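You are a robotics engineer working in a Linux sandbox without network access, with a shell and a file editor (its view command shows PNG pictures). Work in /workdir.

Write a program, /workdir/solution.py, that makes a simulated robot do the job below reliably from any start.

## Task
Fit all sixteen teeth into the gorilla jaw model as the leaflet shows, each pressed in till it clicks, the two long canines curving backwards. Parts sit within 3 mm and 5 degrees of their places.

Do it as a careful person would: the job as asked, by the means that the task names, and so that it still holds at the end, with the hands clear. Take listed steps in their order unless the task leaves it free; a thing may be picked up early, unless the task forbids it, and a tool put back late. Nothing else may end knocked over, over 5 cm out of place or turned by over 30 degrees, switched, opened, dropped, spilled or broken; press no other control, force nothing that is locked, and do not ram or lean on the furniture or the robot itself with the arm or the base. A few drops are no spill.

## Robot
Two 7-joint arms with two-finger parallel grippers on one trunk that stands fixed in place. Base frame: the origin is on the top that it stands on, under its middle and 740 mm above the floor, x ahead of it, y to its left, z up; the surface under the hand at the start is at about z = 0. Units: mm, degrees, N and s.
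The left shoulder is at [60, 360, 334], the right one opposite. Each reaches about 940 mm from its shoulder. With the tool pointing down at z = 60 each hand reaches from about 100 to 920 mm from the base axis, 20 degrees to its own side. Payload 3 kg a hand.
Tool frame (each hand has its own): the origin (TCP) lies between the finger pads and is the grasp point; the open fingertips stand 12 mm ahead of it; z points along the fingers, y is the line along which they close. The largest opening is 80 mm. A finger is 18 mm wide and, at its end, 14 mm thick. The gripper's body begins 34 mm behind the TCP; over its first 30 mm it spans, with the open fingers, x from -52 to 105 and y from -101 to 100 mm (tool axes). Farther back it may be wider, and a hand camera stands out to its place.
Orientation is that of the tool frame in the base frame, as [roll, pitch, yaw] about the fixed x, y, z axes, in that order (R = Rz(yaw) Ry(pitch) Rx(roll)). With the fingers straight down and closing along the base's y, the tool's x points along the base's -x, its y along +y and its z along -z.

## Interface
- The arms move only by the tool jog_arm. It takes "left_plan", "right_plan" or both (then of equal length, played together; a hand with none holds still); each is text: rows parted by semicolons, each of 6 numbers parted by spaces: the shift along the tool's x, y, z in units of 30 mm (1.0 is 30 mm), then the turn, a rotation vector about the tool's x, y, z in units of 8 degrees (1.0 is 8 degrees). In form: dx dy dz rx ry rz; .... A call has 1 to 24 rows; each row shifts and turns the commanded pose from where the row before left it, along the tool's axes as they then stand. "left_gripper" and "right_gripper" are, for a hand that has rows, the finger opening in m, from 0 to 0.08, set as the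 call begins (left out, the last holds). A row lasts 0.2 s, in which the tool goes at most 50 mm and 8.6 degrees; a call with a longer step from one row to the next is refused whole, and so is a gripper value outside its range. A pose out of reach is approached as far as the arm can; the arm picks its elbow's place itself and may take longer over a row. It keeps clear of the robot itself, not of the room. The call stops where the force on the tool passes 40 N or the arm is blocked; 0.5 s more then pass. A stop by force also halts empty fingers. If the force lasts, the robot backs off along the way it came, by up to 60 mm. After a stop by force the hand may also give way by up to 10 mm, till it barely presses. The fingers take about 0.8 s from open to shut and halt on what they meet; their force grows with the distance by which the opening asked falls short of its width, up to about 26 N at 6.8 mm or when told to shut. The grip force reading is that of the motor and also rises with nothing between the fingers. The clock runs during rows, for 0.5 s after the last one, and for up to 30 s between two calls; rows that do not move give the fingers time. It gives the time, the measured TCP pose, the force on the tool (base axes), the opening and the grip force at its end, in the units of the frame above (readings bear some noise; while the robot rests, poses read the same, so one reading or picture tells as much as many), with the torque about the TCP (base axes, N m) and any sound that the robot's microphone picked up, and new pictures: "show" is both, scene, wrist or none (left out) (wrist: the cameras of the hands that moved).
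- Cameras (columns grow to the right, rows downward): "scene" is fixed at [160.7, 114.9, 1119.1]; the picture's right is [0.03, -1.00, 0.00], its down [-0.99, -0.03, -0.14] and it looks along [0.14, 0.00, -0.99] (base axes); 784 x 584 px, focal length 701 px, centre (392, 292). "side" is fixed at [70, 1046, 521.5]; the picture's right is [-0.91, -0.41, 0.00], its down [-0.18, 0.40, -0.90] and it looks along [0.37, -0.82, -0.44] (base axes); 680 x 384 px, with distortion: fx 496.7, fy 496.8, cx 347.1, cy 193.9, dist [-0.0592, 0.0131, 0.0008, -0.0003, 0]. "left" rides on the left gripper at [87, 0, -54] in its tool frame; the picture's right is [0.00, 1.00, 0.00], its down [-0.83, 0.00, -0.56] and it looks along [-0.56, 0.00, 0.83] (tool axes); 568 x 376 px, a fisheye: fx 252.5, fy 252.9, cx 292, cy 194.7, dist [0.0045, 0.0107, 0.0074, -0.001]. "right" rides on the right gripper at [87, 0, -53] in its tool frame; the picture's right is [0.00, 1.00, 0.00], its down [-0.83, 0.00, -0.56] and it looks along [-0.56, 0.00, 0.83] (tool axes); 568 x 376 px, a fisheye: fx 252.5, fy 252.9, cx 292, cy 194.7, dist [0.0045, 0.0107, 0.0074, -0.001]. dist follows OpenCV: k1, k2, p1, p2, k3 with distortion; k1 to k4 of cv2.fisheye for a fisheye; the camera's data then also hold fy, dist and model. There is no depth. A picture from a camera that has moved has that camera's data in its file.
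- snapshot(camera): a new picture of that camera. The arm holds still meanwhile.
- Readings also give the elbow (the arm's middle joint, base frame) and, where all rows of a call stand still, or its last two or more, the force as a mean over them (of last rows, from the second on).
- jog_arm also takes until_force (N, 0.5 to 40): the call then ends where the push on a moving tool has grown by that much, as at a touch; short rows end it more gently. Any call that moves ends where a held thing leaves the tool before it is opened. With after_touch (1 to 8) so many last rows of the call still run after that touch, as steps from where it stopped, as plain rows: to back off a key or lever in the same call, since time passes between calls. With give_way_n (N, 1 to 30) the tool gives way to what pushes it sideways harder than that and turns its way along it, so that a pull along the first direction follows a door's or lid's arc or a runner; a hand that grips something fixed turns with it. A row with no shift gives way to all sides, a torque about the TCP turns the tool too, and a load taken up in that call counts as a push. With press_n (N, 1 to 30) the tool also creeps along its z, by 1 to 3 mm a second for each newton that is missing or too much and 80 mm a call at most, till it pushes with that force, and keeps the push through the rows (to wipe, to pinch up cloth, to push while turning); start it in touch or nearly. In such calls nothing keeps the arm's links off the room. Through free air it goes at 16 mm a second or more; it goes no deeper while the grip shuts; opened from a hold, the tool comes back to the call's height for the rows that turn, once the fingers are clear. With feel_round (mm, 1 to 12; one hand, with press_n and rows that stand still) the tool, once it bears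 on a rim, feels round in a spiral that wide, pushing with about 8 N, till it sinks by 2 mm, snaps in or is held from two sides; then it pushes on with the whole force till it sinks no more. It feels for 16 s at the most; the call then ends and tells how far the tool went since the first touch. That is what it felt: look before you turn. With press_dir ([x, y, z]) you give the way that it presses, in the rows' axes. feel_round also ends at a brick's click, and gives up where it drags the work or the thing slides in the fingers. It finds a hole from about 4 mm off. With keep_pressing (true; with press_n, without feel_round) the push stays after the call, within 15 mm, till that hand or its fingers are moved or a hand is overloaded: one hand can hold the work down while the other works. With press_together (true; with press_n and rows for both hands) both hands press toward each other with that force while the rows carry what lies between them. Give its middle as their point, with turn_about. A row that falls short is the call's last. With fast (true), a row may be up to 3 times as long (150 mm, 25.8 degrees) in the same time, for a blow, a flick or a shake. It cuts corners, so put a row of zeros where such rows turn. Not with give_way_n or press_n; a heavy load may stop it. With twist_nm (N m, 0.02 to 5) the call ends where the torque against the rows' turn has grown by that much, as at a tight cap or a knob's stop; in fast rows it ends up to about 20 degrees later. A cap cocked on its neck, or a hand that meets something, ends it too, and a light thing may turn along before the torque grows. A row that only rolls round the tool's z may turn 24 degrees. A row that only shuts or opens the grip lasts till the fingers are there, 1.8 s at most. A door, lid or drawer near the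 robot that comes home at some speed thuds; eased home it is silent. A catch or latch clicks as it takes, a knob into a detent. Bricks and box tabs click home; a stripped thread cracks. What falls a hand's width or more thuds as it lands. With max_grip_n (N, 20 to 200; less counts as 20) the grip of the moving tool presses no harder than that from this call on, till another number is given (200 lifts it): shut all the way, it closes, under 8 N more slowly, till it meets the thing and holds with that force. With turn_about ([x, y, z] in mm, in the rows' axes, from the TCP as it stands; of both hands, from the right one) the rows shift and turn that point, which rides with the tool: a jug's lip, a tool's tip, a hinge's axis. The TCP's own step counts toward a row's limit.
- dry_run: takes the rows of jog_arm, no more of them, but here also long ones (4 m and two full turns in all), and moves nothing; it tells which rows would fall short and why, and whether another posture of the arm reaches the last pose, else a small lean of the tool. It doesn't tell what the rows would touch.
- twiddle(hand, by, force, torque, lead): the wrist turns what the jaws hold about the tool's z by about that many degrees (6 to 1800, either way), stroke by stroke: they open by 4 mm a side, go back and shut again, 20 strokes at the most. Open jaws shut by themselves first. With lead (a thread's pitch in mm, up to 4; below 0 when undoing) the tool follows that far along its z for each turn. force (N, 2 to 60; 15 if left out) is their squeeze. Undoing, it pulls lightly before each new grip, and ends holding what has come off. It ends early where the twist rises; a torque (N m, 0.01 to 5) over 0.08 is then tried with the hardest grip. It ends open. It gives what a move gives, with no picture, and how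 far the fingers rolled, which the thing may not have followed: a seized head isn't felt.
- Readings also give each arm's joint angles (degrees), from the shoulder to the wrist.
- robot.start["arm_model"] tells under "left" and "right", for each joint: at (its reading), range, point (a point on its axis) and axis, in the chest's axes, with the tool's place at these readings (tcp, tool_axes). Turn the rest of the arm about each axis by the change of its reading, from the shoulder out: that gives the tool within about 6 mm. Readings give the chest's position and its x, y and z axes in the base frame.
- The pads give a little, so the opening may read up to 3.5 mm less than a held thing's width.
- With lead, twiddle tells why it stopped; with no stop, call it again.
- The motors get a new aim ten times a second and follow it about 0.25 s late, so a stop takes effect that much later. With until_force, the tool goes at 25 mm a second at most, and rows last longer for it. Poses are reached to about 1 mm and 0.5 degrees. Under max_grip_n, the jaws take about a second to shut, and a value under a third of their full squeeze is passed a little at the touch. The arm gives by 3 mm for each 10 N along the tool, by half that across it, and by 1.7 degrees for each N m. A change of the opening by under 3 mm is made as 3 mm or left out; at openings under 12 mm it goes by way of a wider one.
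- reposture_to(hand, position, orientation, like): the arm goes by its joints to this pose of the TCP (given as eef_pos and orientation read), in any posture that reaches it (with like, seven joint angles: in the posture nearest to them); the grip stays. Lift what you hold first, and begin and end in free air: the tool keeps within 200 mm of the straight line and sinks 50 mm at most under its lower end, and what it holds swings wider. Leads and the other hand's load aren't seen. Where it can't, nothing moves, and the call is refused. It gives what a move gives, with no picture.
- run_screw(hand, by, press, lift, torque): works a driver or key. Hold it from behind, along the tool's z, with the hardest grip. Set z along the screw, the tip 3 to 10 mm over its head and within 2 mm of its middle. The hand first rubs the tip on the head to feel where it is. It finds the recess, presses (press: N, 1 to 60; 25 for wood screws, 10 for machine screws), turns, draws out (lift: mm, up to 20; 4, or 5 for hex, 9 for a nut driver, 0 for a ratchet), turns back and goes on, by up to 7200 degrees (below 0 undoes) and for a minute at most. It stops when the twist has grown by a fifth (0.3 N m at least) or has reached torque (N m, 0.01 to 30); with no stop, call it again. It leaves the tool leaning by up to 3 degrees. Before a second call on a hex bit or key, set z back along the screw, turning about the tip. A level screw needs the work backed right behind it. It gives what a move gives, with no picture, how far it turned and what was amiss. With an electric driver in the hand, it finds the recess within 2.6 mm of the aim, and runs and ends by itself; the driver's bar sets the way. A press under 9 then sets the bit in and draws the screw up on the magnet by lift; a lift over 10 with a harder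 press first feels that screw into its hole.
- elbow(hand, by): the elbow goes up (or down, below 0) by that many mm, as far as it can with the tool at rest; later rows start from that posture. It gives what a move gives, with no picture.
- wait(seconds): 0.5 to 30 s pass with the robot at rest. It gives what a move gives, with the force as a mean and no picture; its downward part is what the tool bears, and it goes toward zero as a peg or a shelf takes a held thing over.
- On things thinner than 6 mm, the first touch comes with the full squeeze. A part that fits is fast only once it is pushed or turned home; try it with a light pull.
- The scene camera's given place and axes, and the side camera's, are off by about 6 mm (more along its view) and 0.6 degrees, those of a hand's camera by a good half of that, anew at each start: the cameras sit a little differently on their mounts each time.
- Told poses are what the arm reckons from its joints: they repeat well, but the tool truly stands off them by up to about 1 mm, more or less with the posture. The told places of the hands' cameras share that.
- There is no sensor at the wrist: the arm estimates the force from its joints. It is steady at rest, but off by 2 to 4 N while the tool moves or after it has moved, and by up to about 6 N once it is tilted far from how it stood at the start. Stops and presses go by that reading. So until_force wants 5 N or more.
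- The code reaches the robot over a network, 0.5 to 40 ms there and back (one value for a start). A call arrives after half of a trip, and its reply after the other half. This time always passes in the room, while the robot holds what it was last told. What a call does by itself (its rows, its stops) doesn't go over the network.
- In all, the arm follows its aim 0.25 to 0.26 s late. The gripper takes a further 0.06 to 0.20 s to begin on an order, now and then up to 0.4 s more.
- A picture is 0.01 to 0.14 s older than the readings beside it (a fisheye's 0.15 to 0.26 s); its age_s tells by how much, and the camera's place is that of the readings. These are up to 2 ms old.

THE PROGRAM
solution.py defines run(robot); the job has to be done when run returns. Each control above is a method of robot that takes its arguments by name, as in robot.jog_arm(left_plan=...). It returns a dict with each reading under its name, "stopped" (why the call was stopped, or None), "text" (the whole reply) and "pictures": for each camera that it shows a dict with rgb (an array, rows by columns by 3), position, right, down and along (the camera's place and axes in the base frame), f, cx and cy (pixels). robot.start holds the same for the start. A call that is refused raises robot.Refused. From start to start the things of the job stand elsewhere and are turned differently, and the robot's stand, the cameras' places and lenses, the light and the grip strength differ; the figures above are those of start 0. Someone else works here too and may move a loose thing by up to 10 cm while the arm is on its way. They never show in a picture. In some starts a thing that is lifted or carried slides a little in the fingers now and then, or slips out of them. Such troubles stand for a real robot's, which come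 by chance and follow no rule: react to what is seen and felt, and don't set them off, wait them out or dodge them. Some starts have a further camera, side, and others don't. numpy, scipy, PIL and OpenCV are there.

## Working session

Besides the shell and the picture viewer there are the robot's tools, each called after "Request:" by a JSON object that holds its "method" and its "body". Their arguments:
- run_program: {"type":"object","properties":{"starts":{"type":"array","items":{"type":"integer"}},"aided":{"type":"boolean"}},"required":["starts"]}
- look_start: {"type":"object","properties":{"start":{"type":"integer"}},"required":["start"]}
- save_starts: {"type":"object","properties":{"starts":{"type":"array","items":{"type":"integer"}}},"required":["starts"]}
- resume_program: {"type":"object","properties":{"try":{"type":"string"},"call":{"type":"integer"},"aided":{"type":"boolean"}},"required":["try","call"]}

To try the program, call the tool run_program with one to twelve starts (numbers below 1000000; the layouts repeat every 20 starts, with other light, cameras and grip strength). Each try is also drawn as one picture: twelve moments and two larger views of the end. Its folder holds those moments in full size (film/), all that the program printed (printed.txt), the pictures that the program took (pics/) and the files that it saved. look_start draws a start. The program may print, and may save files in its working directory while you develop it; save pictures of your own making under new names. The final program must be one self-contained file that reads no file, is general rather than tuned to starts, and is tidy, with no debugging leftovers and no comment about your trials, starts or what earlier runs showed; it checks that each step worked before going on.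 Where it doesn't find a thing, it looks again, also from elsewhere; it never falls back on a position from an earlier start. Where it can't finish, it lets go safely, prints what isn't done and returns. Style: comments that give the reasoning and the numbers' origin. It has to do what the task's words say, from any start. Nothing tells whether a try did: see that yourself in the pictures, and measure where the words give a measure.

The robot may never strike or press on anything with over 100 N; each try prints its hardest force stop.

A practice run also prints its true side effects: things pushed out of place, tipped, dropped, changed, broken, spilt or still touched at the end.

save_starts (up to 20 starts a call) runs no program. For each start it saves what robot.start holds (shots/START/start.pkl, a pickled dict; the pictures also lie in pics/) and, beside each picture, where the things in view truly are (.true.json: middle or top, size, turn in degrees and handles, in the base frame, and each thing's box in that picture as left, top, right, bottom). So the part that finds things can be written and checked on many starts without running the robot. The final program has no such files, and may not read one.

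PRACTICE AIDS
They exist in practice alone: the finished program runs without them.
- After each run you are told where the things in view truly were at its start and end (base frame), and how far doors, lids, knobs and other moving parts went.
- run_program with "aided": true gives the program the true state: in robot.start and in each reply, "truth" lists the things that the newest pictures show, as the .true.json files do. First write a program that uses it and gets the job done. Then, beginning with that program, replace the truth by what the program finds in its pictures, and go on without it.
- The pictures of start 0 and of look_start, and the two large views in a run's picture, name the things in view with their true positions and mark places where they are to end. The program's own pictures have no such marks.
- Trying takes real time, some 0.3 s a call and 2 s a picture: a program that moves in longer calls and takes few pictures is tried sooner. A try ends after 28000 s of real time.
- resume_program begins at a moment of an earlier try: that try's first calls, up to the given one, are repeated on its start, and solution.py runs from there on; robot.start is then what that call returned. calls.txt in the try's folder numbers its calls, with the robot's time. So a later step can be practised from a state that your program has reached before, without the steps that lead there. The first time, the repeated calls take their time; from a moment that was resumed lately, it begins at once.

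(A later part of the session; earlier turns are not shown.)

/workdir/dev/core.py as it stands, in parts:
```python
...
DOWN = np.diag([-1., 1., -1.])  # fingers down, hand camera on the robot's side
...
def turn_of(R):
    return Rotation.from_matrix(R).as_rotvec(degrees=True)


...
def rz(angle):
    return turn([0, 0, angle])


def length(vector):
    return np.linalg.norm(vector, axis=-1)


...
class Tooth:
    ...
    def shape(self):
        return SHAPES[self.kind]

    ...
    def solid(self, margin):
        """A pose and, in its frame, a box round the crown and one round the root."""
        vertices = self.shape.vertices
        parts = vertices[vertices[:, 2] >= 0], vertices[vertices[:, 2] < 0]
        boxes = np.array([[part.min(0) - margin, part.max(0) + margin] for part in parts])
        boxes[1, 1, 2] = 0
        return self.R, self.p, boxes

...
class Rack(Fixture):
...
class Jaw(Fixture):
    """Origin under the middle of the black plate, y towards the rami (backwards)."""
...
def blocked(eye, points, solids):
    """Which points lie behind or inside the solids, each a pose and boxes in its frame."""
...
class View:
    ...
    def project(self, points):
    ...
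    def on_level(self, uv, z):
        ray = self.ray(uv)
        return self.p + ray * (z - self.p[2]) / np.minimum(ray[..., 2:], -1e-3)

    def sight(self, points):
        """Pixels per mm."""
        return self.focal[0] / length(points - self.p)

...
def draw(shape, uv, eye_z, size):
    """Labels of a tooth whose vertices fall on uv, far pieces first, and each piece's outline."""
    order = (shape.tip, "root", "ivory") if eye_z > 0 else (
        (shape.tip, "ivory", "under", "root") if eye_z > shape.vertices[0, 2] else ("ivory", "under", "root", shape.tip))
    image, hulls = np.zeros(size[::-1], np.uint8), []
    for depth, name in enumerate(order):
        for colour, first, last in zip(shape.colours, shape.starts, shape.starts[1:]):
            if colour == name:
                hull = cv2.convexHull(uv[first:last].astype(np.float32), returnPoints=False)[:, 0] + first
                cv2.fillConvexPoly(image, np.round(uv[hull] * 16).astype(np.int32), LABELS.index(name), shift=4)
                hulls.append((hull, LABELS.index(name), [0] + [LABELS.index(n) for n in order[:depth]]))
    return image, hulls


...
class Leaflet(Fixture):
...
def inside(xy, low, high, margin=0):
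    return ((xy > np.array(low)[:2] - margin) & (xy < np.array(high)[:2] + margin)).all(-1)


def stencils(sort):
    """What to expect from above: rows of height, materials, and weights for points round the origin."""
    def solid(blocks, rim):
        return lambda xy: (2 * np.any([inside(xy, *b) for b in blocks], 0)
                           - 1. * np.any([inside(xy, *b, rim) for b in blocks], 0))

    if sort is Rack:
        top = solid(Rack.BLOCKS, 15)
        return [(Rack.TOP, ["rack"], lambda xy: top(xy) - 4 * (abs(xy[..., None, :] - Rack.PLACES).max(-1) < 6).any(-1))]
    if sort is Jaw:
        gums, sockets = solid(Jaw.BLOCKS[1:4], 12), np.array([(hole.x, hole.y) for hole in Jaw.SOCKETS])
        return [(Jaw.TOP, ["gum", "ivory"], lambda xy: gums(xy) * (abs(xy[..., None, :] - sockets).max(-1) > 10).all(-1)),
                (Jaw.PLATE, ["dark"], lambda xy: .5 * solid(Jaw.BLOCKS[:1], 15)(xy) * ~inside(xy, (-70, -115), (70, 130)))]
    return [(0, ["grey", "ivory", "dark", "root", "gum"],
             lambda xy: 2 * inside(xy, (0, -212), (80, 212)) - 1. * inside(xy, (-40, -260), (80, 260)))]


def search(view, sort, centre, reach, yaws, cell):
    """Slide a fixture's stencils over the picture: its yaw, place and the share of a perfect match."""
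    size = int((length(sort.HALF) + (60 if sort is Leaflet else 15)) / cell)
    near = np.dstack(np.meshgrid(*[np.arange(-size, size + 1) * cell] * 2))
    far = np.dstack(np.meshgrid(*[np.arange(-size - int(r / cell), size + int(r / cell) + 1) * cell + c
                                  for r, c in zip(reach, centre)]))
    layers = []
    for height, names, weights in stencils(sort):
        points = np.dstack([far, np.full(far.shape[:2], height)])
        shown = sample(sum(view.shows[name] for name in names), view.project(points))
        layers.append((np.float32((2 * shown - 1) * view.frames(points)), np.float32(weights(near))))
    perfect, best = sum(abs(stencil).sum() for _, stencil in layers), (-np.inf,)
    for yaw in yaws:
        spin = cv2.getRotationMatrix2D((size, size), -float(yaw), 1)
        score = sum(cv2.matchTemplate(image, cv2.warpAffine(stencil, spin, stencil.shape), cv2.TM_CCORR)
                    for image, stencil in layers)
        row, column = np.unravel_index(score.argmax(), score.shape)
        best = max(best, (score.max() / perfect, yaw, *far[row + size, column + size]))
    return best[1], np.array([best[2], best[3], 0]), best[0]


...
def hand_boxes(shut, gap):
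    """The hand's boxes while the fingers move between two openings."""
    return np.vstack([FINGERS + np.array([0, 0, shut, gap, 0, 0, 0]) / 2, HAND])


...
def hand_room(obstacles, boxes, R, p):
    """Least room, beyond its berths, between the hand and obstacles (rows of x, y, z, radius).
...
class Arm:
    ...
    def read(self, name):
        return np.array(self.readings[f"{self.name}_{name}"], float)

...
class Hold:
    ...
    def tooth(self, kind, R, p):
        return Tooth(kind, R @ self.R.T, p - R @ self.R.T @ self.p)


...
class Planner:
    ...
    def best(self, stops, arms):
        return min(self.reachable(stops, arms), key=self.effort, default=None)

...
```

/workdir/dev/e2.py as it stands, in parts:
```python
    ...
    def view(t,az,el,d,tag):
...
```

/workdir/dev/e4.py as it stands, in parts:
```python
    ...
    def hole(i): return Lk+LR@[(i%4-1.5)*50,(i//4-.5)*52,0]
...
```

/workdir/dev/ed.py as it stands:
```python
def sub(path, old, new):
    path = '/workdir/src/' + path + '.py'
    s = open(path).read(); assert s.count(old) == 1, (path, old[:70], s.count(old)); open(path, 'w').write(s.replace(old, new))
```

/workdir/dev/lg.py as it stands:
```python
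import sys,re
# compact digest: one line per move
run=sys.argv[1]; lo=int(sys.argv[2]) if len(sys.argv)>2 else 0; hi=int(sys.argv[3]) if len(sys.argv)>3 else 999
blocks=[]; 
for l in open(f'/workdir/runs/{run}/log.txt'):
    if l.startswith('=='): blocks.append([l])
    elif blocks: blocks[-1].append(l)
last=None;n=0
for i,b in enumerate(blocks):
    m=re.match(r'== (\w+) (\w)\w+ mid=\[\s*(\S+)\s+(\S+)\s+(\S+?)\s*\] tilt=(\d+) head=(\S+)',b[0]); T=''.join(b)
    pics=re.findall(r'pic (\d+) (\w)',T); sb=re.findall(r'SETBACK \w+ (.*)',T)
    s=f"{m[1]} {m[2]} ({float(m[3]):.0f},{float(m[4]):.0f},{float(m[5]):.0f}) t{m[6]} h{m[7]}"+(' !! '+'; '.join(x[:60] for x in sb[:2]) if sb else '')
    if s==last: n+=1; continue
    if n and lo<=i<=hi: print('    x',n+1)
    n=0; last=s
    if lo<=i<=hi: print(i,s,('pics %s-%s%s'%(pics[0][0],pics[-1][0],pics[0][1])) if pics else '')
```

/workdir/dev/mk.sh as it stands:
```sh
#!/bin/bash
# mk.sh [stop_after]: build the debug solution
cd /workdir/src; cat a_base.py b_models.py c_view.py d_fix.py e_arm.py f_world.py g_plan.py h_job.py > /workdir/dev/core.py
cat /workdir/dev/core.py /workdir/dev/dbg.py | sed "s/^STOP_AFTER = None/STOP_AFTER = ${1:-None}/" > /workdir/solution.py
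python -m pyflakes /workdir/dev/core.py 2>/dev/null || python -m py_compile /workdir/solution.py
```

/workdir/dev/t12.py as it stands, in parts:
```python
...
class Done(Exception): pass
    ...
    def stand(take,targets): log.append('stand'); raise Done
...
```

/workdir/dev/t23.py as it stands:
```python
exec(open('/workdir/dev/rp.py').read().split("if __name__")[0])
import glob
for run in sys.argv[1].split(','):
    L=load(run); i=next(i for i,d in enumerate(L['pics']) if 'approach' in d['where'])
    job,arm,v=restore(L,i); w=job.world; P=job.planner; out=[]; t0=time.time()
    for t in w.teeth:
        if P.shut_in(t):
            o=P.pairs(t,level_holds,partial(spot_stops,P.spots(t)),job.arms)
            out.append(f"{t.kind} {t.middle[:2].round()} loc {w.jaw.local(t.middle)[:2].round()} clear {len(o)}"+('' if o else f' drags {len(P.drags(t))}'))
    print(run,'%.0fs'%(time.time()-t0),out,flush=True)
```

```bash
cd /workdir && sleep 100; grep -c ^ok /tmp/a.txt; grep -v ^ok /tmp/a.txt; cat /tmp/a.txt /tmp/b.txt | grep -e drag | cut -c1-150; python dev/t23.py 030_start47,030_start24,030_start26,030_start57
```

```text
55
ok   2 start8 premolar [491.  25.] t80 h105 ['drag60', 'drag45', 'shift', 'stand'] 46s
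ok   6 start7 premolar [ 298. -261.] t78 h45 ['drag15', 'shift', 'stand'] 18s
ok   8 start5 molar [533.  16.] t180 h-75 ['drag30', 'shift', 'stand'] 25s
ok   9 start9 molar [ 182. -333.] t66 h-60 ['drag60', 'shift', 'stand'] 19s
ok   32 start6 canine [429. -51.] t96 h150 ['drag15', 'drag15', 'shift', 'stand'] 22s
ok   37 start5 premolar [358. 453.] t80 h-165 ['drag15', 'shift', 'stand'] 14s
ok   49 start12 premolar [396.  25.] t80 h-60 ['drag30', 'shift', 'stand'] 43s
ok   51 start2 canine [389.  87.] t96 h120 ['drag15', 'shift', 'stand'] 18s
ok   52 start8 premolar [237. 151.] t78 h-105 ['drag0', 'shift', 'stand'] 21s
ok   6 start2 molar [ 455. -173.] t70 h-105 ['drag15', 'shift', 'stand'] 23s
ok   7 start12 premolar [299. -41.] t78 h-120 ['drag30', 'drag15', 'shift', 'stand'] 25s
ok   29 start5 incisor [566. 185.] t94 h-30 ['drag0', 'drag0', 'drag0', 'shift', 'stand'] 52s
ok   37 start11 premolar [501. -77.] t80 h30 ['drag15', 'shift', 'stand'] 22s
ok   38 start3 canine [386. 298.] t96 h-30 ['drag15', 'drag15', 'drag15', 'drag30', 'shift', 'stand'] 70s
030_start47 8s ['incisor [488.  -6.] loc [ -12. -178.] clear 40']
030_start24 7s []
030_start26 10s ['canine [491. -29.] loc [120.  68.] clear 0 drags 138']
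030_start57 9s ['incisor [381. 110.] loc [-114.  -30.] clear 7']
```

```bash
cd /workdir && awk 'length>120{print FILENAME":"FNR": "$0}' src/*.py
```

```text
src/c_view.py:166:         (shape.tip, "ivory", "under", "root") if eye_z > shape.vertices[0, 2] else ("ivory", "under", "root", shape.tip))
src/c_view.py:186:         self.image, self.hulls = draw(tooth.shape, 3 * (self.uv - self.corner), (view.p - tooth.p) @ tooth.R[:, 2], size)
src/c_view.py:333:                 cv2.circle(untried, np.int32(view.project(stray[:3])).tolist(), int(stray[3] * view.sight(stray[:3])), 0, -1)
src/c_view.py:342:                 lying = [t for t in world.teeth if t.tilt >= 30 and blocked(view.p, view.on_level(pixel[None], 0), [t.solid(2)])]
src/d_fix.py:4:     """An A3 board on a stand. Origin in the middle of its foot; it leans back along x by 30 degrees or a little more."""
src/d_fix.py:23:         return [(Rack.TOP, ["rack"], lambda xy: top(xy) - 4 * (abs(xy[..., None, :] - Rack.PLACES).max(-1) < 6).any(-1))]
src/d_fix.py:26:         return [(Jaw.TOP, ["gum", "ivory"], lambda xy: gums(xy) * (abs(xy[..., None, :] - sockets).max(-1) > 10).all(-1)),
src/d_fix.py:27:                 (Jaw.PLATE, ["dark"], lambda xy: .5 * solid(Jaw.BLOCKS[:1], 15)(xy) * ~inside(xy, (-70, -115), (70, 130)))]
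src/g_plan.py:306:             tight = np.mean([hand_room(obstacles, hand_boxes(20, 50), rz(yaw) @ DOWN, p) < 0 for yaw in range(0, 360, 30)])
src/g_plan.py:365:             legs = (np.linspace(a, b, int((abs(b - a) / (3, 3, 3, 3, 6, 6, 10)).max()) + 2) for a, b in zip(way, way[1:]))
src/h_job.py:118:         leaflet.yaw, leaflet.p, _ = search(view, Leaflet, leaflet.p, (21, 21), leaflet.yaw + np.arange(-4, 4.1, .5), 1.5)
src/h_job.py:211:         return stop.arm is other.arm and length((stop.p - other.p)[:2]) < 15 and length(turn_of(stop.R.T @ other.R)) < 20
```

```bash
cd /workdir && cat > /tmp/e8.py <<'E'
import sys; sys.path.insert(0,'/workdir/dev')
from ed import sub
sub('c_view', '''    order = (shape.tip, "root", "ivory") if eye_z > 0 else (
        (shape.tip, "ivory", "under", "root") if eye_z > shape.vertices[0, 2] else ("ivory", "under", "root", shape.tip))
''', '''    if eye_z > 0:
        order = shape.tip, "root", "ivory"
    elif eye_z > shape.vertices[0, 2]:
        order = shape.tip, "ivory", "under", "root"
    else:
        order = "ivory", "under", "root", shape.tip
''')
sub('c_view', '''        self.image, self.hulls = draw(tooth.shape, 3 * (self.uv - self.corner), (view.p - tooth.p) @ tooth.R[:, 2], size)
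''', '''        eye_z = (view.p - tooth.p) @ tooth.R[:, 2]
        self.image, self.hulls = draw(tooth.shape, 3 * (self.uv - self.corner), eye_z, size)
''')
sub('c_view', '''                cv2.circle(untried, np.int32(view.project(stray[:3])).tolist(), int(stray[3] * view.sight(stray[:3])), 0, -1)
''', '''                radius = int(stray[3] * view.sight(stray[:3]))
                cv2.circle(untried, np.int32(view.project(stray[:3])).tolist(), radius, 0, -1)
''')
sub('c_view', '''                lying = [t for t in world.teeth if t.tilt >= 30 and blocked(view.p, view.on_level(pixel[None], 0), [t.solid(2)])]
''', '''                behind = view.on_level(pixel[None], 0)
                lying = [t for t in world.teeth if t.tilt >= 30 and blocked(view.p, behind, [t.solid(2)])]
''')
sub('d_fix', '''"""An A3 board on a stand. Origin in the middle of its foot; it leans back along x by 30 degrees or a little more."""''',
 '''"""An A3 board on a stand. Origin in the middle of its foot; it leans back along x by 30 degrees or more."""''')
sub('d_fix', '''    if sort is Rack:
        top = solid(Rack.BLOCKS, 15)
        return [(Rack.TOP, ["rack"], lambda xy: top(xy) - 4 * (abs(xy[..., None, :] - Rack.PLACES).max(-1) < 6).any(-1))]
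    if sort is Jaw:
        gums, sockets = solid(Jaw.BLOCKS[1:4], 12), np.array([(hole.x, hole.y) for hole in Jaw.SOCKETS])
        return [(Jaw.TOP, ["gum", "ivory"], lambda xy: gums(xy) * (abs(xy[..., None, :] - sockets).max(-1) > 10).all(-1)),
                (Jaw.PLATE, ["dark"], lambda xy: .5 * solid(Jaw.BLOCKS[:1], 15)(xy) * ~inside(xy, (-70, -115), (70, 130)))]
''', '''    def apart(xy, places):
        return abs(xy[..., None, :] - places).max(-1).min(-1)

    if sort is Rack:
        top = solid(Rack.BLOCKS, 15)
        return [(Rack.TOP, ["rack"], lambda xy: top(xy) - 4 * (apart(xy, Rack.PLACES) < 6))]
    if sort is Jaw:
        gums, plate = solid(Jaw.BLOCKS[1:4], 12), solid(Jaw.BLOCKS[:1], 15)
        sockets = np.array([(hole.x, hole.y) for hole in Jaw.SOCKETS])
        return [(Jaw.TOP, ["gum", "ivory"], lambda xy: gums(xy) * (apart(xy, sockets) > 10)),
                (Jaw.PLATE, ["dark"], lambda xy: .5 * plate(xy) * ~inside(xy, (-70, -115), (70, 130)))]
''')
sub('g_plan', '''            tight = np.mean([hand_room(obstacles, hand_boxes(20, 50), rz(yaw) @ DOWN, p) < 0 for yaw in range(0, 360, 30)])
''', '''            tight = np.mean([hand_room(obstacles, hand_boxes(20, 50), rz(yaw) @ DOWN, p) < 0
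                             for yaw in range(0, 360, 30)])
''')
sub('g_plan', '''            legs = (np.linspace(a, b, int((abs(b - a) / (3, 3, 3, 3, 6, 6, 10)).max()) + 2) for a, b in zip(way, way[1:]))
''', '''            legs = (np.linspace(a, b, int((abs(b - a) / (3, 3, 3, 3, 6, 6, 10)).max()) + 2)
                    for a, b in zip(way, way[1:]))
''')
sub('h_job', '''        leaflet.yaw, leaflet.p, _ = search(view, Leaflet, leaflet.p, (21, 21), leaflet.yaw + np.arange(-4, 4.1, .5), 1.5)
''', '''        leaflet.yaw, leaflet.p, _ = search(view, Leaflet, leaflet.p, (21, 21), leaflet.yaw + np.arange(-8, 9) / 2, 1.5)
''')
sub('h_job', '''        return stop.arm is other.arm and length((stop.p - other.p)[:2]) < 15 and length(turn_of(stop.R.T @ other.R)) < 20
''', '''        return (stop.arm is other.arm and length((stop.p - other.p)[:2]) < 15
                and length(turn_of(stop.R.T @ other.R)) < 20)
''')
E
python /tmp/e8.py && python - <<'E'
import re
s=open('/workdir/src/d_fix.py').read()
s=s.replace('''    """Slide a fixture's stencils over the picture: its yaw, place and the share of a perfect match."""''','''    """Slide a fixture's stencils over the picture: the yaw and the place that match best."""''')
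s=s.replace("    perfect, best = sum(abs(stencil).sum() for _, stencil in layers), (-np.inf,)\n","    best = (-np.inf,)\n")
s=s.replace("(score.max() / perfect, yaw,","(score.max(), yaw,").replace("    return best[1], np.array([best[2], best[3], 0]), best[0]\n","    return best[1], np.array([best[2], best[3], 0])\n")
open('/workdir/src/d_fix.py','w').write(s)
s=open('/workdir/src/h_job.py').read()
s,n=re.subn(r"(\w+\.p), _ = search\(",r"\1 = search(",s); print(n)
s,n=re.subn(r"(, [45]\))\[:2\], ",r"\1, ",s); print(n)
s=s.replace("""fixture.yaw, fixture.p = search(view, type(fixture), fixture.p, (130, 130),
                                               fixture.yaw""","""fixture.yaw, fixture.p = search(view, type(fixture), fixture.p, (130, 130),
                                            fixture.yaw""")
open('/workdir/src/h_job.py','w').write(s)
E
grep -n "search(" src/*.py | cut -c1-170; bash dev/mk.sh; cat > dev/lint.py <<'E'
import ast,collections,re
src=open('/workdir/dev/core.py').read(); T=ast.parse(src)
names=collections.Counter(re.findall(r'[A-Za-z_]\w*',re.sub(r'#.*|"""(.|\n)*?"""','',src)))
for n in ast.walk(T):
    if isinstance(n,(ast.FunctionDef,ast.ClassDef)) and names[n.name]<2 and not n.name.startswith('__'): print('unused def',n.name)
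    if isinstance(n,ast.FunctionDef):
        st=collections.Counter(); ld=collections.Counter()
        for m in ast.walk(n):
            if isinstance(m,ast.Name): (st if isinstance(m.ctx,ast.Store) else ld)[m.id]+=1
            if isinstance(m,ast.arg): st[m.arg]+=1
        u=[k for k in st if not ld[k] and k not in('_','self','cls')]
        if u: print('unused local',n.name,u)
print('once:',[k for k,v in names.items() if v==1 and (k.isupper() or re.search(r'self\.'+k+r'\b',src))])
print('long',[i+1 for i,l in enumerate(src.split('\n')) if len(l)>120])
E
python dev/lint.py
```

```text
4
3
src/d_fix.py:36:def search(view, sort, centre, reach, yaws, cell):
src/h_job.py:102:        jaw = Jaw(*search(scene, Jaw, (400, 0), (280, 450), range(0, 360, 3), 4), Jaw.SOCKETS)
src/h_job.py:106:        racks = [Rack(*search(scene, Rack, (400, jaw.p[1] + arm.side * 330), (280, 260), range(0, 180, 3), 4), [])
src/h_job.py:108:        leaflet = Leaflet(*search(scene, Leaflet, (580, 0), (160, 450), range(-20, 21, 2), 5), [])
src/h_job.py:118:        leaflet.yaw, leaflet.p = search(view, Leaflet, leaflet.p, (21, 21), leaflet.yaw + np.arange(-8, 9) / 2, 1.5)
src/h_job.py:127:        jaw.yaw, jaw.p = search(views[0], Jaw, jaw.p, (36, 36), jaw.yaw + np.arange(-4, 5), 1.5)
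src/h_job.py:133:        rack.yaw, rack.p = search(views[-1], Rack, rack.p, (36, 36), rack.yaw + np.arange(-4, 5), 1.5)
src/h_job.py:159:            fixture.yaw, fixture.p = search(view, type(fixture), fixture.p, (130, 130),
once: ['INTER_LINEAR', 'MORPH_OPEN', 'DIST_L2', 'TM_CCORR']
long []
```

Request:
{"method": "run_program", "body": {"starts": [67,77,44,46,30,31,33,34]}}

```text
start 67: the program ran to its end; ended at 1789 s after 1019 calls; force stops 0; side effects: none; picture: runs/031_start67/film.png
truly, at the start (base frame, mm): gorilla jaw model middle [310.0, 11.0, 47.0], turned 88.0 degrees; molar tooth middle [250.0, 265.0, 11.0], turned 159.0 degrees; incisor tooth middle [512.0, 159.0, 9.0], turned 153.0 degrees; canine tooth middle [459.0, 453.0, 11.0], turned 113.0 degrees; premolar tooth middle [418.0, 141.0, 10.0], turned -101.0 degrees; molar tooth middle [277.0, 387.0, 12.0], turned 46.0 degrees; incisor tooth middle [450.0, 317.0, 7.0], turned 59.0 degrees; molar tooth middle [475.0, 309.0, 12.0], turned 127.0 degrees; premolar tooth middle [271.0, 189.0, 10.0], turned 146.0 degrees; molar tooth middle [380.0, -352.0, 11.0], turned 159.0 degrees; premolar tooth middle [435.0, -222.0, 10.0], turned -151.0 degrees; incisor tooth middle [447.0, -364.0, 7.0], turned -99.0 degrees; molar tooth middle [266.0, -363.0, 11.0], turned -33.0 degrees; premolar tooth middle [471.0, -272.0, 10.0], turned 160.0 degrees; canine tooth middle [325.0, -407.0, 11.0], turned 123.0 degrees; molar tooth middle [261.0, -222.0, 11.0], turned -176.0 degrees
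truly, at the end (base frame, mm): gorilla jaw model middle [309.0, 12.0, 47.0], turned 88.0 degrees; molar tooth middle [286.0, -38.0, 52.0], turned -93.0 degrees; incisor tooth middle [409.0, 17.0, 55.0], turned -92.0 degrees; canine tooth middle [392.0, -40.0, 63.0], turned 88.0 degrees; premolar tooth middle [369.0, 59.0, 53.0], turned -92.0 degrees; molar tooth middle [290.0, 62.0, 52.0], turned -92.0 degrees; incisor tooth middle [408.0, -1.0, 55.0], turned -92.0 degrees; molar tooth middle [259.0, 63.0, 52.0], turned -92.0 degrees; premolar tooth middle [347.0, 60.0, 53.0], turned -93.0 degrees; molar tooth middle [317.0, -39.0, 52.0], turned -92.0 degrees; premolar tooth middle [366.0, -40.0, 53.0], turned -92.0 degrees; incisor tooth middle [407.0, 35.0, 55.0], turned 88.0 degrees; molar tooth middle [320.0, 61.0, 52.0], turned 87.0 degrees; premolar tooth middle [343.0, -40.0, 53.0], turned 88.0 degrees; canine tooth middle [395.0, 58.0, 63.0], turned 88.0 degrees; molar tooth middle [256.0, -37.0, 52.0], turned -92.0 degrees
Beginning anew: from close by, there is no room to take the incisor.
Beginning anew: the tooth slipped out.
Beginning anew: from close by, there is no room to take the premolar.
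Beginning anew: the tooth slipped out.
Beginning anew: from close by, there is no room to take the incisor.
Beginning anew: the incisor isn't where it was.
All sixteen teeth have clicked home.
calls 1019 pics 111 fitted 16 cpu 235 MB 343

start 77: the program ran to its end; ended at 1727 s after 978 calls; force stops 0; side effects: none; picture: runs/031_start77/film.png
truly, at the start (base frame, mm): gorilla jaw model middle [407.0, -4.0, 47.0], turned -92.0 degrees; molar tooth middle [312.0, 168.0, 11.0], turned 52.0 degrees; incisor tooth middle [295.0, 293.0, 9.0], turned -96.0 degrees; canine tooth middle [379.0, 370.0, 11.0], turned -145.0 degrees; premolar tooth middle [499.0, 200.0, 10.0], turned -152.0 degrees; molar tooth middle [377.0, 399.0, 12.0], turned -101.0 degrees; incisor tooth middle [380.0, 114.0, 9.0], turned 29.0 degrees; molar tooth middle [345.0, 358.0, 12.0], turned 26.0 degrees; premolar tooth middle [482.0, 267.0, 10.0], turned 4.0 degrees; molar tooth middle [501.0, -302.0, 11.0], turned -41.0 degrees; premolar tooth middle [329.0, -403.0, 10.0], turned 66.0 degrees; incisor tooth middle [327.0, -290.0, 7.0], turned -123.0 degrees; molar tooth middle [252.0, -149.0, 11.0], turned 156.0 degrees; premolar tooth middle [522.0, -211.0, 10.0], turned 123.0 degrees; canine tooth middle [253.0, -199.0, 11.0], turned 120.0 degrees; molar tooth middle [480.0, -134.0, 11.0], turned -5.0 degrees
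truly, at the end (base frame, mm): gorilla jaw model middle [407.0, -5.0, 47.0], turned -92.0 degrees; molar tooth middle [460.0, 44.0, 52.0], turned -93.0 degrees; incisor tooth middle [308.0, -10.0, 55.0], turned -92.0 degrees; canine tooth middle [321.0, -51.0, 63.0], turned -92.0 degrees; premolar tooth middle [347.0, -53.0, 53.0], turned -93.0 degrees; molar tooth middle [457.0, -56.0, 52.0], turned 88.0 degrees; incisor tooth middle [311.0, 25.0, 55.0], turned -91.0 degrees; molar tooth middle [426.0, -55.0, 52.0], turned 88.0 degrees; premolar tooth middle [373.0, 47.0, 53.0], turned -91.0 degrees; molar tooth middle [399.0, 46.0, 52.0], turned -91.0 degrees; premolar tooth middle [350.0, 47.0, 53.0], turned -92.0 degrees; incisor tooth middle [309.0, -28.0, 55.0], turned 89.0 degrees; molar tooth middle [430.0, 45.0, 52.0], turned -92.0 degrees; premolar tooth middle [369.0, -53.0, 53.0], turned -92.0 degrees; canine tooth middle [324.0, 47.0, 63.0], turned -95.0 degrees; molar tooth middle [396.0, -54.0, 52.0], turned 89.0 degrees
Beginning anew: from close by, there is no room to take the molar.
Beginning anew: the tooth slipped out.
Beginning anew: the tooth slipped out.
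All sixteen teeth have clicked home.
calls 978 pics 107 fitted 16 cpu 255 MB 338

start 44: the program ran to its end; ended at 1591 s after 905 calls; force stops 0; side effects: none; picture: runs/031_start44/film.png
truly, at the start (base frame, mm): gorilla jaw model middle [359.0, 65.0, 47.0], turned 100.0 degrees; molar tooth middle [519.0, 314.0, 11.0], turned -60.0 degrees; incisor tooth middle [360.0, 239.0, 7.0], turned 144.0 degrees; canine tooth middle [358.0, 500.0, 11.0], turned -115.0 degrees; premolar tooth middle [420.0, 216.0, 10.0], turned 171.0 degrees; molar tooth middle [302.0, 456.0, 11.0], turned -170.0 degrees; incisor tooth middle [457.0, 361.0, 9.0], turned 39.0 degrees; molar tooth middle [301.0, 324.0, 12.0], turned -48.0 degrees; premolar tooth middle [524.0, 252.0, 10.0], turned 83.0 degrees; molar tooth middle [492.0, -319.0, 11.0], turned -7.0 degrees; premolar tooth middle [326.0, -275.0, 10.0], turned -105.0 degrees; incisor tooth middle [460.0, -193.0, 7.0], turned 88.0 degrees; molar tooth middle [299.0, -97.0, 11.0], turned 84.0 degrees; premolar tooth middle [479.0, -112.0, 10.0], turned 27.0 degrees; canine tooth middle [235.0, -194.0, 11.0], turned 130.0 degrees; molar tooth middle [231.0, -136.0, 11.0], turned 114.0 degrees
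truly, at the end (base frame, mm): gorilla jaw model middle [359.0, 65.0, 47.0], turned 100.0 degrees; molar tooth middle [346.0, 12.0, 52.0], turned -80.0 degrees; incisor tooth middle [455.0, 91.0, 55.0], turned -81.0 degrees; canine tooth middle [433.0, 128.0, 63.0], turned 96.0 degrees; premolar tooth middle [385.0, 121.0, 53.0], turned -81.0 degrees; molar tooth middle [329.0, 111.0, 52.0], turned 100.0 degrees; incisor tooth middle [458.0, 73.0, 55.0], turned 100.0 degrees; molar tooth middle [359.0, 116.0, 52.0], turned 99.0 degrees; premolar tooth middle [402.0, 22.0, 53.0], turned -80.0 degrees; molar tooth middle [316.0, 7.0, 52.0], turned -80.0 degrees; premolar tooth middle [425.0, 26.0, 53.0], turned 100.0 degrees; incisor tooth middle [450.0, 108.0, 55.0], turned -80.0 degrees; molar tooth middle [376.0, 18.0, 52.0], turned -80.0 degrees; premolar tooth middle [408.0, 124.0, 53.0], turned 98.0 degrees; canine tooth middle [450.0, 31.0, 63.0], turned 98.0 degrees; molar tooth middle [299.0, 106.0, 52.0], turned 99.0 degrees
Beginning anew: from close by, there is no room to take the molar.
Beginning anew: the incisor isn't where it was.
All sixteen teeth have clicked home.
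calls 905 pics 99 fitted 16 cpu 205 MB 335

start 46: the program ran to its end; ended at 1596 s after 876 calls; force stops 0; side effects: none; picture: runs/031_start46/film.png
truly, at the start (base frame, mm): gorilla jaw model middle [423.0, 90.0, 47.0], turned -90.0 degrees; molar tooth middle [322.0, 315.0, 11.0], turned 43.0 degrees; incisor tooth middle [377.0, -47.0, 7.0], turned -26.0 degrees; canine tooth middle [267.0, 525.0, 11.0], turned 93.0 degrees; premolar tooth middle [388.0, 218.0, 10.0], turned -44.0 degrees; molar tooth middle [304.0, 404.0, 12.0], turned -139.0 degrees; incisor tooth middle [495.0, 299.0, 9.0], turned 34.0 degrees; molar tooth middle [418.0, 500.0, 12.0], turned 44.0 degrees; premolar tooth middle [290.0, 229.0, 10.0], turned 119.0 degrees; molar tooth middle [481.0, -198.0, 12.0], turned 155.0 degrees; premolar tooth middle [472.0, -285.0, 10.0], turned -121.0 degrees; incisor tooth middle [529.0, -51.0, 7.0], turned 1.0 degrees; molar tooth middle [535.0, -144.0, 11.0], turned 58.0 degrees; premolar tooth middle [527.0, -220.0, 10.0], turned -4.0 degrees; canine tooth middle [495.0, -27.0, 11.0], turned 59.0 degrees; molar tooth middle [322.0, -158.0, 11.0], turned 83.0 degrees
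truly, at the end (base frame, mm): gorilla jaw model middle [326.0, 94.0, 47.0], turned -91.0 degrees; molar tooth middle [376.0, 43.0, 52.0], turned 89.0 degrees; incisor tooth middle [227.0, 87.0, 55.0], turned 90.0 degrees; canine tooth middle [241.0, 47.0, 63.0], turned -92.0 degrees; premolar tooth middle [291.0, 145.0, 53.0], turned -91.0 degrees; molar tooth middle [376.0, 565.0, 12.0], turned 127.0 degrees; incisor tooth middle [229.0, 123.0, 55.0], turned -91.0 degrees; molar tooth middle [348.0, 144.0, 52.0], turned -93.0 degrees; premolar tooth middle [267.0, 45.0, 53.0], turned 89.0 degrees; molar tooth middle [346.0, 44.0, 52.0], turned 89.0 degrees; premolar tooth middle [269.0, 145.0, 53.0], turned 89.0 degrees; incisor tooth middle [227.0, 105.0, 55.0], turned -91.0 degrees; molar tooth middle [379.0, 143.0, 52.0], turned -90.0 degrees; premolar tooth middle [289.0, 45.0, 53.0], turned 89.0 degrees; canine tooth middle [243.0, 145.0, 63.0], turned -92.0 degrees; molar tooth middle [322.0, -158.0, 11.0], turned 83.0 degrees
Beginning anew: a rack or the jaw has been moved.
Beginning anew: the left arm didn't get to its aim.
Beginning anew: the left arm finds no clear way.
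Beginning anew: the left arm finds no clear way.
Beginning anew: the left arm finds no clear way.
Beginning anew: the left arm finds no clear way.
Not done: molar, molar.
calls 876 pics 90 fitted 14 cpu 215 MB 340

start 30: the program ran to its end; ended at 1963 s after 1058 calls; force stops 0; side effects: none; picture: runs/031_start30/film.png
truly, at the start (base frame, mm): gorilla jaw model middle [306.0, 91.0, 47.0], turned -88.0 degrees; molar tooth middle [283.0, 253.0, 11.0], turned 91.0 degrees; incisor tooth middle [360.0, 230.0, 9.0], turned 74.0 degrees; canine tooth middle [510.0, 161.0, 11.0], turned 72.0 degrees; premolar tooth middle [481.0, 478.0, 10.0], turned -143.0 degrees; molar tooth middle [331.0, 491.0, 12.0], turned 40.0 degrees; incisor tooth middle [556.0, 256.0, 9.0], turned 120.0 degrees; molar tooth middle [438.0, 353.0, 12.0], turned 55.0 degrees; premolar tooth middle [267.0, 415.0, 10.0], turned 14.0 degrees; molar tooth middle [486.0, -75.0, 11.0], turned 179.0 degrees; premolar tooth middle [488.0, -284.0, 10.0], turned -142.0 degrees; incisor tooth middle [315.0, -272.0, 7.0], turned -169.0 degrees; molar tooth middle [307.0, -185.0, 11.0], turned 68.0 degrees; premolar tooth middle [348.0, -52.0, 10.0], turned -150.0 degrees; canine tooth middle [547.0, -169.0, 11.0], turned -35.0 degrees; molar tooth middle [385.0, -302.0, 11.0], turned 13.0 degrees
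truly, at the end (base frame, mm): gorilla jaw model middle [306.0, 91.0, 47.0], turned -88.0 degrees; molar tooth middle [295.0, 141.0, 52.0], turned 91.0 degrees; incisor tooth middle [210.0, 62.0, 55.0], turned -88.0 degrees; canine tooth middle [220.0, 138.0, 63.0], turned -90.0 degrees; premolar tooth middle [269.0, 140.0, 53.0], turned 92.0 degrees; molar tooth middle [326.0, 142.0, 52.0], turned -89.0 degrees; incisor tooth middle [207.0, 97.0, 55.0], turned -87.0 degrees; molar tooth middle [329.0, 42.0, 52.0], turned 92.0 degrees; premolar tooth middle [272.0, 40.0, 53.0], turned -90.0 degrees; molar tooth middle [359.0, 43.0, 52.0], turned 92.0 degrees; premolar tooth middle [246.0, 139.0, 53.0], turned -88.0 degrees; incisor tooth middle [208.0, 115.0, 55.0], turned -88.0 degrees; molar tooth middle [356.0, 143.0, 52.0], turned -88.0 degrees; premolar tooth middle [249.0, 40.0, 53.0], turned -89.0 degrees; canine tooth middle [223.0, 40.0, 63.0], turned -91.0 degrees; molar tooth middle [298.0, 41.0, 52.0], turned 92.0 degrees
Beginning anew: the molar isn't where it was.
Beginning anew: the tooth slipped out.
Beginning anew: from close by, there is no room to take the incisor.
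Beginning anew: the tooth slipped out.
All sixteen teeth have clicked home.
calls 1058 pics 117 fitted 16 cpu 278 MB 338

start 31: the program ran to its end; ended at 1613 s after 911 calls; force stops 0; side effects: none; picture: runs/031_start31/film.png
truly, at the start (base frame, mm): gorilla jaw model middle [443.0, 62.0, 47.0], turned -87.0 degrees; molar tooth middle [292.0, 330.0, 11.0], turned -93.0 degrees; incisor tooth middle [340.0, 458.0, 9.0], turned 91.0 degrees; canine tooth middle [525.0, 333.0, 11.0], turned -112.0 degrees; premolar tooth middle [355.0, 219.0, 10.0], turned 68.0 degrees; molar tooth middle [538.0, 385.0, 12.0], turned -51.0 degrees; incisor tooth middle [380.0, 215.0, 9.0], turned 18.0 degrees; molar tooth middle [392.0, 471.0, 12.0], turned -64.0 degrees; premolar tooth middle [492.0, 249.0, 10.0], turned 121.0 degrees; molar tooth middle [385.0, -333.0, 11.0], turned -177.0 degrees; premolar tooth middle [534.0, -260.0, 10.0], turned 95.0 degrees; incisor tooth middle [497.0, -126.0, 7.0], turned 146.0 degrees; molar tooth middle [354.0, -141.0, 11.0], turned 39.0 degrees; premolar tooth middle [498.0, -179.0, 10.0], turned -90.0 degrees; canine tooth middle [533.0, -149.0, 11.0], turned -116.0 degrees; molar tooth middle [312.0, -299.0, 11.0], turned -100.0 degrees
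truly, at the end (base frame, mm): gorilla jaw model middle [444.0, 62.0, 47.0], turned -87.0 degrees; molar tooth middle [468.0, 13.0, 52.0], turned 93.0 degrees; incisor tooth middle [345.0, 47.0, 55.0], turned -87.0 degrees; canine tooth middle [357.0, 106.0, 63.0], turned -87.0 degrees; premolar tooth middle [388.0, 9.0, 53.0], turned 93.0 degrees; molar tooth middle [437.0, 11.0, 52.0], turned 93.0 degrees; incisor tooth middle [344.0, 65.0, 55.0], turned -87.0 degrees; molar tooth middle [432.0, 111.0, 52.0], turned 93.0 degrees; premolar tooth middle [405.0, 110.0, 53.0], turned -86.0 degrees; molar tooth middle [498.0, 15.0, 52.0], turned 94.0 degrees; premolar tooth middle [411.0, 10.0, 53.0], turned -87.0 degrees; incisor tooth middle [345.0, 83.0, 55.0], turned 93.0 degrees; molar tooth middle [462.0, 113.0, 52.0], turned 93.0 degrees; premolar tooth middle [383.0, 108.0, 53.0], turned 93.0 degrees; canine tooth middle [362.0, 8.0, 63.0], turned -86.0 degrees; molar tooth middle [493.0, 114.0, 52.0], turned 93.0 degrees
Beginning anew: the molar isn't where it was.
Beginning anew: from close by, there is no room to take the incisor.
Beginning anew: the incisor isn't where it was.
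All sixteen teeth have clicked home.
calls 911 pics 103 fitted 16 cpu 208 MB 335

start 33: the program ran to its end; ended at 3239 s after 2009 calls; force stops 0; side effects: none; picture: runs/031_start33/film.png
truly, at the start (base frame, mm): gorilla jaw model middle [386.0, -10.0, 47.0], turned -90.0 degrees; molar tooth middle [260.0, 323.0, 11.0], turned -140.0 degrees; incisor tooth middle [466.0, 100.0, 7.0], turned 59.0 degrees; canine tooth middle [351.0, 374.0, 11.0], turned 5.0 degrees; premolar tooth middle [237.0, 152.0, 10.0], turned 23.0 degrees; molar tooth middle [342.0, 105.0, 12.0], turned -147.0 degrees; incisor tooth middle [218.0, 246.0, 9.0], turned -64.0 degrees; molar tooth middle [440.0, 336.0, 12.0], turned -121.0 degrees; premolar tooth middle [484.0, 175.0, 10.0], turned 23.0 degrees; molar tooth middle [320.0, -132.0, 11.0], turned 64.0 degrees; premolar tooth middle [473.0, -399.0, 10.0], turned -43.0 degrees; incisor tooth middle [427.0, -144.0, 7.0], turned 21.0 degrees; molar tooth middle [247.0, -328.0, 11.0], turned 11.0 degrees; premolar tooth middle [430.0, -256.0, 10.0], turned 162.0 degrees; canine tooth middle [327.0, -452.0, 11.0], turned -171.0 degrees; molar tooth middle [281.0, -228.0, 11.0], turned 3.0 degrees
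truly, at the end (base frame, mm): gorilla jaw model middle [386.0, -10.0, 47.0], turned -90.0 degrees; molar tooth middle [437.0, 40.0, 52.0], turned -91.0 degrees; incisor tooth middle [289.0, -36.0, 55.0], turned -90.0 degrees; canine tooth middle [302.0, 39.0, 63.0], turned -89.0 degrees; premolar tooth middle [350.0, 40.0, 53.0], turned -90.0 degrees; molar tooth middle [376.0, -60.0, 52.0], turned 90.0 degrees; incisor tooth middle [287.0, -1.0, 55.0], turned 91.0 degrees; molar tooth middle [376.0, 40.0, 52.0], turned -90.0 degrees; premolar tooth middle [350.0, -60.0, 53.0], turned -90.0 degrees; molar tooth middle [437.0, -60.0, 52.0], turned 90.0 degrees; premolar tooth middle [327.0, 40.0, 53.0], turned -90.0 degrees; incisor tooth middle [287.0, -19.0, 55.0], turned 91.0 degrees; molar tooth middle [407.0, -60.0, 52.0], turned 90.0 degrees; premolar tooth middle [519.0, -459.0, 15.0], turned 95.0 degrees; canine tooth middle [302.0, -59.0, 63.0], turned -91.0 degrees; molar tooth middle [407.0, 40.0, 52.0], turned -91.0 degrees
Beginning anew: the premolar isn't where it was.
Beginning anew: the premolar isn't where it was.
Beginning anew: the premolar isn't where it was.
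Beginning anew: the premolar isn't where it was.
Beginning anew: the premolar isn't where it was.
Beginning anew: the premolar isn't where it was.
Not done: premolar.
calls 2009 pics 351 fitted 15 cpu 456 MB 334

start 34: the program ran to its end; ended at 1516 s after 876 calls; force stops 0; side effects: none; picture: runs/031_start34/film.png
truly, at the start (base frame, mm): gorilla jaw model middle [376.0, -60.0, 47.0], turned -91.0 degrees; molar tooth middle [458.0, 146.0, 11.0], turned -87.0 degrees; incisor tooth middle [241.0, 256.0, 9.0], turned 14.0 degrees; canine tooth middle [464.0, 274.0, 11.0], turned -104.0 degrees; premolar tooth middle [254.0, 71.0, 10.0], turned -83.0 degrees; molar tooth middle [295.0, 196.0, 11.0], turned 59.0 degrees; incisor tooth middle [212.0, 226.0, 9.0], turned -45.0 degrees; molar tooth middle [431.0, 362.0, 12.0], turned 33.0 degrees; premolar tooth middle [470.0, 331.0, 10.0], turned -71.0 degrees; molar tooth middle [416.0, -199.0, 11.0], turned -51.0 degrees; premolar tooth middle [350.0, -443.0, 10.0], turned -94.0 degrees; incisor tooth middle [349.0, -491.0, 7.0], turned 81.0 degrees; molar tooth middle [233.0, -313.0, 11.0], turned -124.0 degrees; premolar tooth middle [230.0, -248.0, 10.0], turned 116.0 degrees; canine tooth middle [477.0, -392.0, 11.0], turned -38.0 degrees; molar tooth middle [479.0, -320.0, 11.0], turned -82.0 degrees
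truly, at the end (base frame, mm): gorilla jaw model middle [376.0, -59.0, 47.0], turned -91.0 degrees; molar tooth middle [397.0, -10.0, 52.0], turned -91.0 degrees; incisor tooth middle [276.0, -67.0, 55.0], turned -90.0 degrees; canine tooth middle [291.0, -107.0, 63.0], turned -90.0 degrees; premolar tooth middle [340.0, -9.0, 53.0], turned -91.0 degrees; molar tooth middle [396.0, -110.0, 52.0], turned -91.0 degrees; incisor tooth middle [278.0, -85.0, 55.0], turned -89.0 degrees; molar tooth middle [428.0, -10.0, 52.0], turned -91.0 degrees; premolar tooth middle [339.0, -109.0, 53.0], turned -90.0 degrees; molar tooth middle [427.0, -110.0, 52.0], turned -91.0 degrees; premolar tooth middle [317.0, -109.0, 53.0], turned -91.0 degrees; incisor tooth middle [279.0, -31.0, 55.0], turned 89.0 degrees; molar tooth middle [367.0, -9.0, 52.0], turned -91.0 degrees; premolar tooth middle [318.0, -9.0, 53.0], turned -91.0 degrees; canine tooth middle [292.0, -9.0, 63.0], turned -92.0 degrees; molar tooth middle [366.0, -109.0, 52.0], turned -91.0 degrees
Beginning anew: from close by, there is no room to take the incisor.
All sixteen teeth have clicked home.
calls 876 pics 96 fitted 16 cpu 197 MB 343
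```

```bash
cd /workdir && python dev/lg.py 031_start46 0 22 | cut -c1-170; grep -n -m1 -B12 -A14 "SHORT" runs/031_start46/log.txt | cut -c1-260
```

```text
0 drag c (492,-30,12) t97 h30 !! a rack or the jaw has been moved pics 18-19l
1 shift c (492,-30,12) t97 h30 pics 20-20r
2 stand_up m (318,312,14) t65 h-141 pics 21-22r
3 fit m (436,-194,34) t0 h0 pics 23-24l
4 stand_up m (532,-149,13) t66 h-123 !! the left arm didn't get to its aim; the left arm finds no clear way pics 25-27l
5 stand_up m (487,-199,13) t79 h-16 pics 28-29r
6 fit m (375,-99,35) t0 h0 pics 30-31l
7 stand_up m (530,-148,14) t66 h-123 pics 32-33l
8 fit m (434,-192,34) t0 h0 pics 34-35r
9 stand_up m (421,496,15) t69 h-46 pics 36-37l
10 fit m (435,-194,35) t0 h0 pics 38-39r
11 shift m (301,408,15) t70 h131 pics 40-40l
12 stand_up p (526,-226,10) t78 h-94 pics 41-42r
13 fit p (438,-242,34) t0 h0 pics 43-44l
14 shift p (385,214,10) t79 h-134 pics 45-45l
15 stand_up p (560,450,10) t79 h76 pics 46-47l
16 fit p (430,323,35) t0 h0 pics 48-49r
17 shift p (467,-283,10) t79 h149 pics 50-50l
18 stand_up p (560,-270,10) t79 h-61 pics 51-52r
19 fit p (433,322,34) t0 h0 pics 53-54r
20 shift p (295,232,10) t78 h29 pics 55-55r
21 stand_up p (200,-90,10) t78 h29 pics 56-57r
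22 fit p (433,322,34) t0 h0 pics 58-60r
84-   [133] pic 25 left
85-  took molar mid=[ 532.2 -148.6   13.9] tilt=65 head=-123 floor=0.0 trust=1.64 fail=1 left p=[ 530.5 -151.1   16.4] lean=25 slack=5.5 w=29.0 cost=5.6 drop=0.0 gap 27.6 
86-   [142] pic 26 left
87-  in hand: shift [-0.2  0.3  0. ] turn [-0.4  0.7  0.4] support 0.97 
88-  refresh Rack False [0. 0. 0.] 0.00
89-   [147] pic 27 left
90-  refresh Rack True [-2.1  1.3  1. ] 0.23
91-  bring left p=[374.8 278.7  45.9] lean=41 slack=4.0 w=29.0 cost=4.6 drop=7.2 hole=(-75,26)
92-   [148] jog_arm left p=[385.4 292.3 266.7] F=[ 0.9 -0.4  1.1] gap=27.6 heard=None stop=None
93-   [149] jog_arm left p=[374.5 278.2 266.5] F=[ 0.9 -0.3  0.6] gap=27.6 heard=None stop=None
94-   [150] jog_arm left p=[374.6 279.2 230.9] F=[-1.1 -0.8  1.8] gap=27.6 heard=None stop=None
95-   [151] jog_arm left p=[374.3 279.7 245.1] F=[ 2.  -1.3  0.6] gap=27.6 heard=None stop=None
96:  SHORT 151 left aim [374.8 278.7  60.1] is [374.3 279.7 245.1] turn [ 0.   0.2 -0.6] q [-87.2 -97.5  74.8 129.4  49.  132.5 118.2] | time_s: 268.4 left_eef_pos: [374.3, 279.7, 245.1] left_orientation: [-179.8, 40.9, -6.3] left_contact_force: [2.0, -1.3, 0.
97-!! SETBACK advance the left arm didn't get to its aim
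98-PRINT Beginning anew: the left arm didn't get to its aim.
99-!! SETBACK let_go the left arm finds no clear way
100-PRINT Beginning anew: the left arm finds no clear way.
101-!! SETBACK let_go the left arm finds no clear way
102-PRINT Beginning anew: the left arm finds no clear way.
103-!! SETBACK let_go the left arm finds no clear way
104-PRINT Beginning anew: the left arm finds no clear way.
105-!! SETBACK let_go the left arm finds no clear way
106-PRINT Beginning anew: the left arm finds no clear way.
107-!! SETBACK let_go the left arm finds no clear way
108-PRINT Beginning anew: the left arm finds no clear way.
109-!! SETBACK let_go the left arm finds no clear way
110-PRINT Beginning anew: the left arm finds no clear way.
```

```bash
cd /workdir && python dev/lg.py 031_start33 14 50 | cut -c1-170 | head -40; grep -c SETBACK runs/031_start33/log.txt
```

```text
14 stand_up m (530,270,14) t69 h63 pics 43-44l
15 fit m (395,-303,34) t0 h0 pics 45-47l
16 stand_up p (239,147,10) t78 h-67 pics 48-49l
17 fit p (380,221,34) t0 h0 pics 50-51r
18 stand_up p (469,-402,11) t78 h-134 pics 52-53r
19 fit p (379,221,34) t0 h0 pics 54-55r
20 shift p (487,169,11) t79 h-66 pics 56-56r
21 stand_up p (500,270,11) t79 h54 pics 57-58l
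22 fit p (380,221,34) t0 h0 pics 59-60r
23 shift p (432,-250,10) t78 h73 !! the premolar isn't where it was pics 61-62l
24 shift p (432,-251,11) t78 h72 !! the premolar isn't where it was pics 63-64l
25 shift p (432,-250,10) t78 h74 pics 65-65r
26 stand_up p (530,-450,10) t78 h-16 !! the premolar isn't where it was pics 66-68r
27 stand_up p (521,-459,11) t75 h14 !! the premolar isn't where it was pics 69-72r
28 stand_up p (522,-459,11) t76 h14 !! the premolar isn't where it was pics 73-76r
29 stand_up p (521,-459,11) t75 h14 !! the premolar isn't where it was pics 77-80r
30 stand_up p (522,-459,11) t74 h15 !! the premolar isn't where it was pics 81-83r
31 stand_up p (521,-459,12) t80 h-29 !! the premolar isn't where it was; no move pics 84-121r
32 stand_up p (522,-459,11) t77 h8 !! the premolar isn't where it was pics 122-125r
33 stand_up p (522,-459,11) t78 h7 !! the premolar isn't where it was pics 126-129r
34 stand_up p (522,-459,11) t77 h8 !! the premolar isn't where it was pics 130-133r
35 stand_up p (522,-459,11) t77 h7 !! the premolar isn't where it was pics 134-137r
36 stand_up p (522,-460,11) t78 h8 !! the premolar isn't where it was pics 138-141r
37 stand_up p (522,-459,11) t77 h7 !! the premolar isn't where it was pics 142-145r
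38 stand_up p (522,-459,11) t77 h8 !! the premolar isn't where it was pics 146-149r
39 stand_up p (522,-459,11) t78 h8 !! the premolar isn't where it was pics 150-153r
40 stand_up p (523,-458,11) t77 h9 !! the premolar isn't where it was pics 154-157r
41 stand_up p (522,-460,11) t77 h8 !! the premolar isn't where it was pics 158-161r
42 stand_up p (522,-459,11) t77 h9 !! the premolar isn't where it was pics 162-165r
43 stand_up p (522,-459,11) t77 h7 !! the premolar isn't where it was pics 166-169r
44 stand_up p (522,-459,11) t77 h8 !! the premolar isn't where it was pics 170-173r
45 stand_up p (522,-459,11) t77 h-1 !! the premolar isn't where it was pics 174-177r
46 stand_up p (522,-459,11) t77 h7 !! the premolar isn't where it was pics 178-181r
47 stand_up p (522,-459,11) t78 h8 !! the premolar isn't where it was pics 182-185r
48 stand_up p (522,-460,11) t78 h8 !! the premolar isn't where it was pics 186-189r
49 stand_up p (522,-459,11) t77 h8 !! the premolar isn't where it was pics 190-191r
50 stand_up p (522,-459,11) t76 h-19 !! the premolar isn't where it was pics 192-195r
58
```

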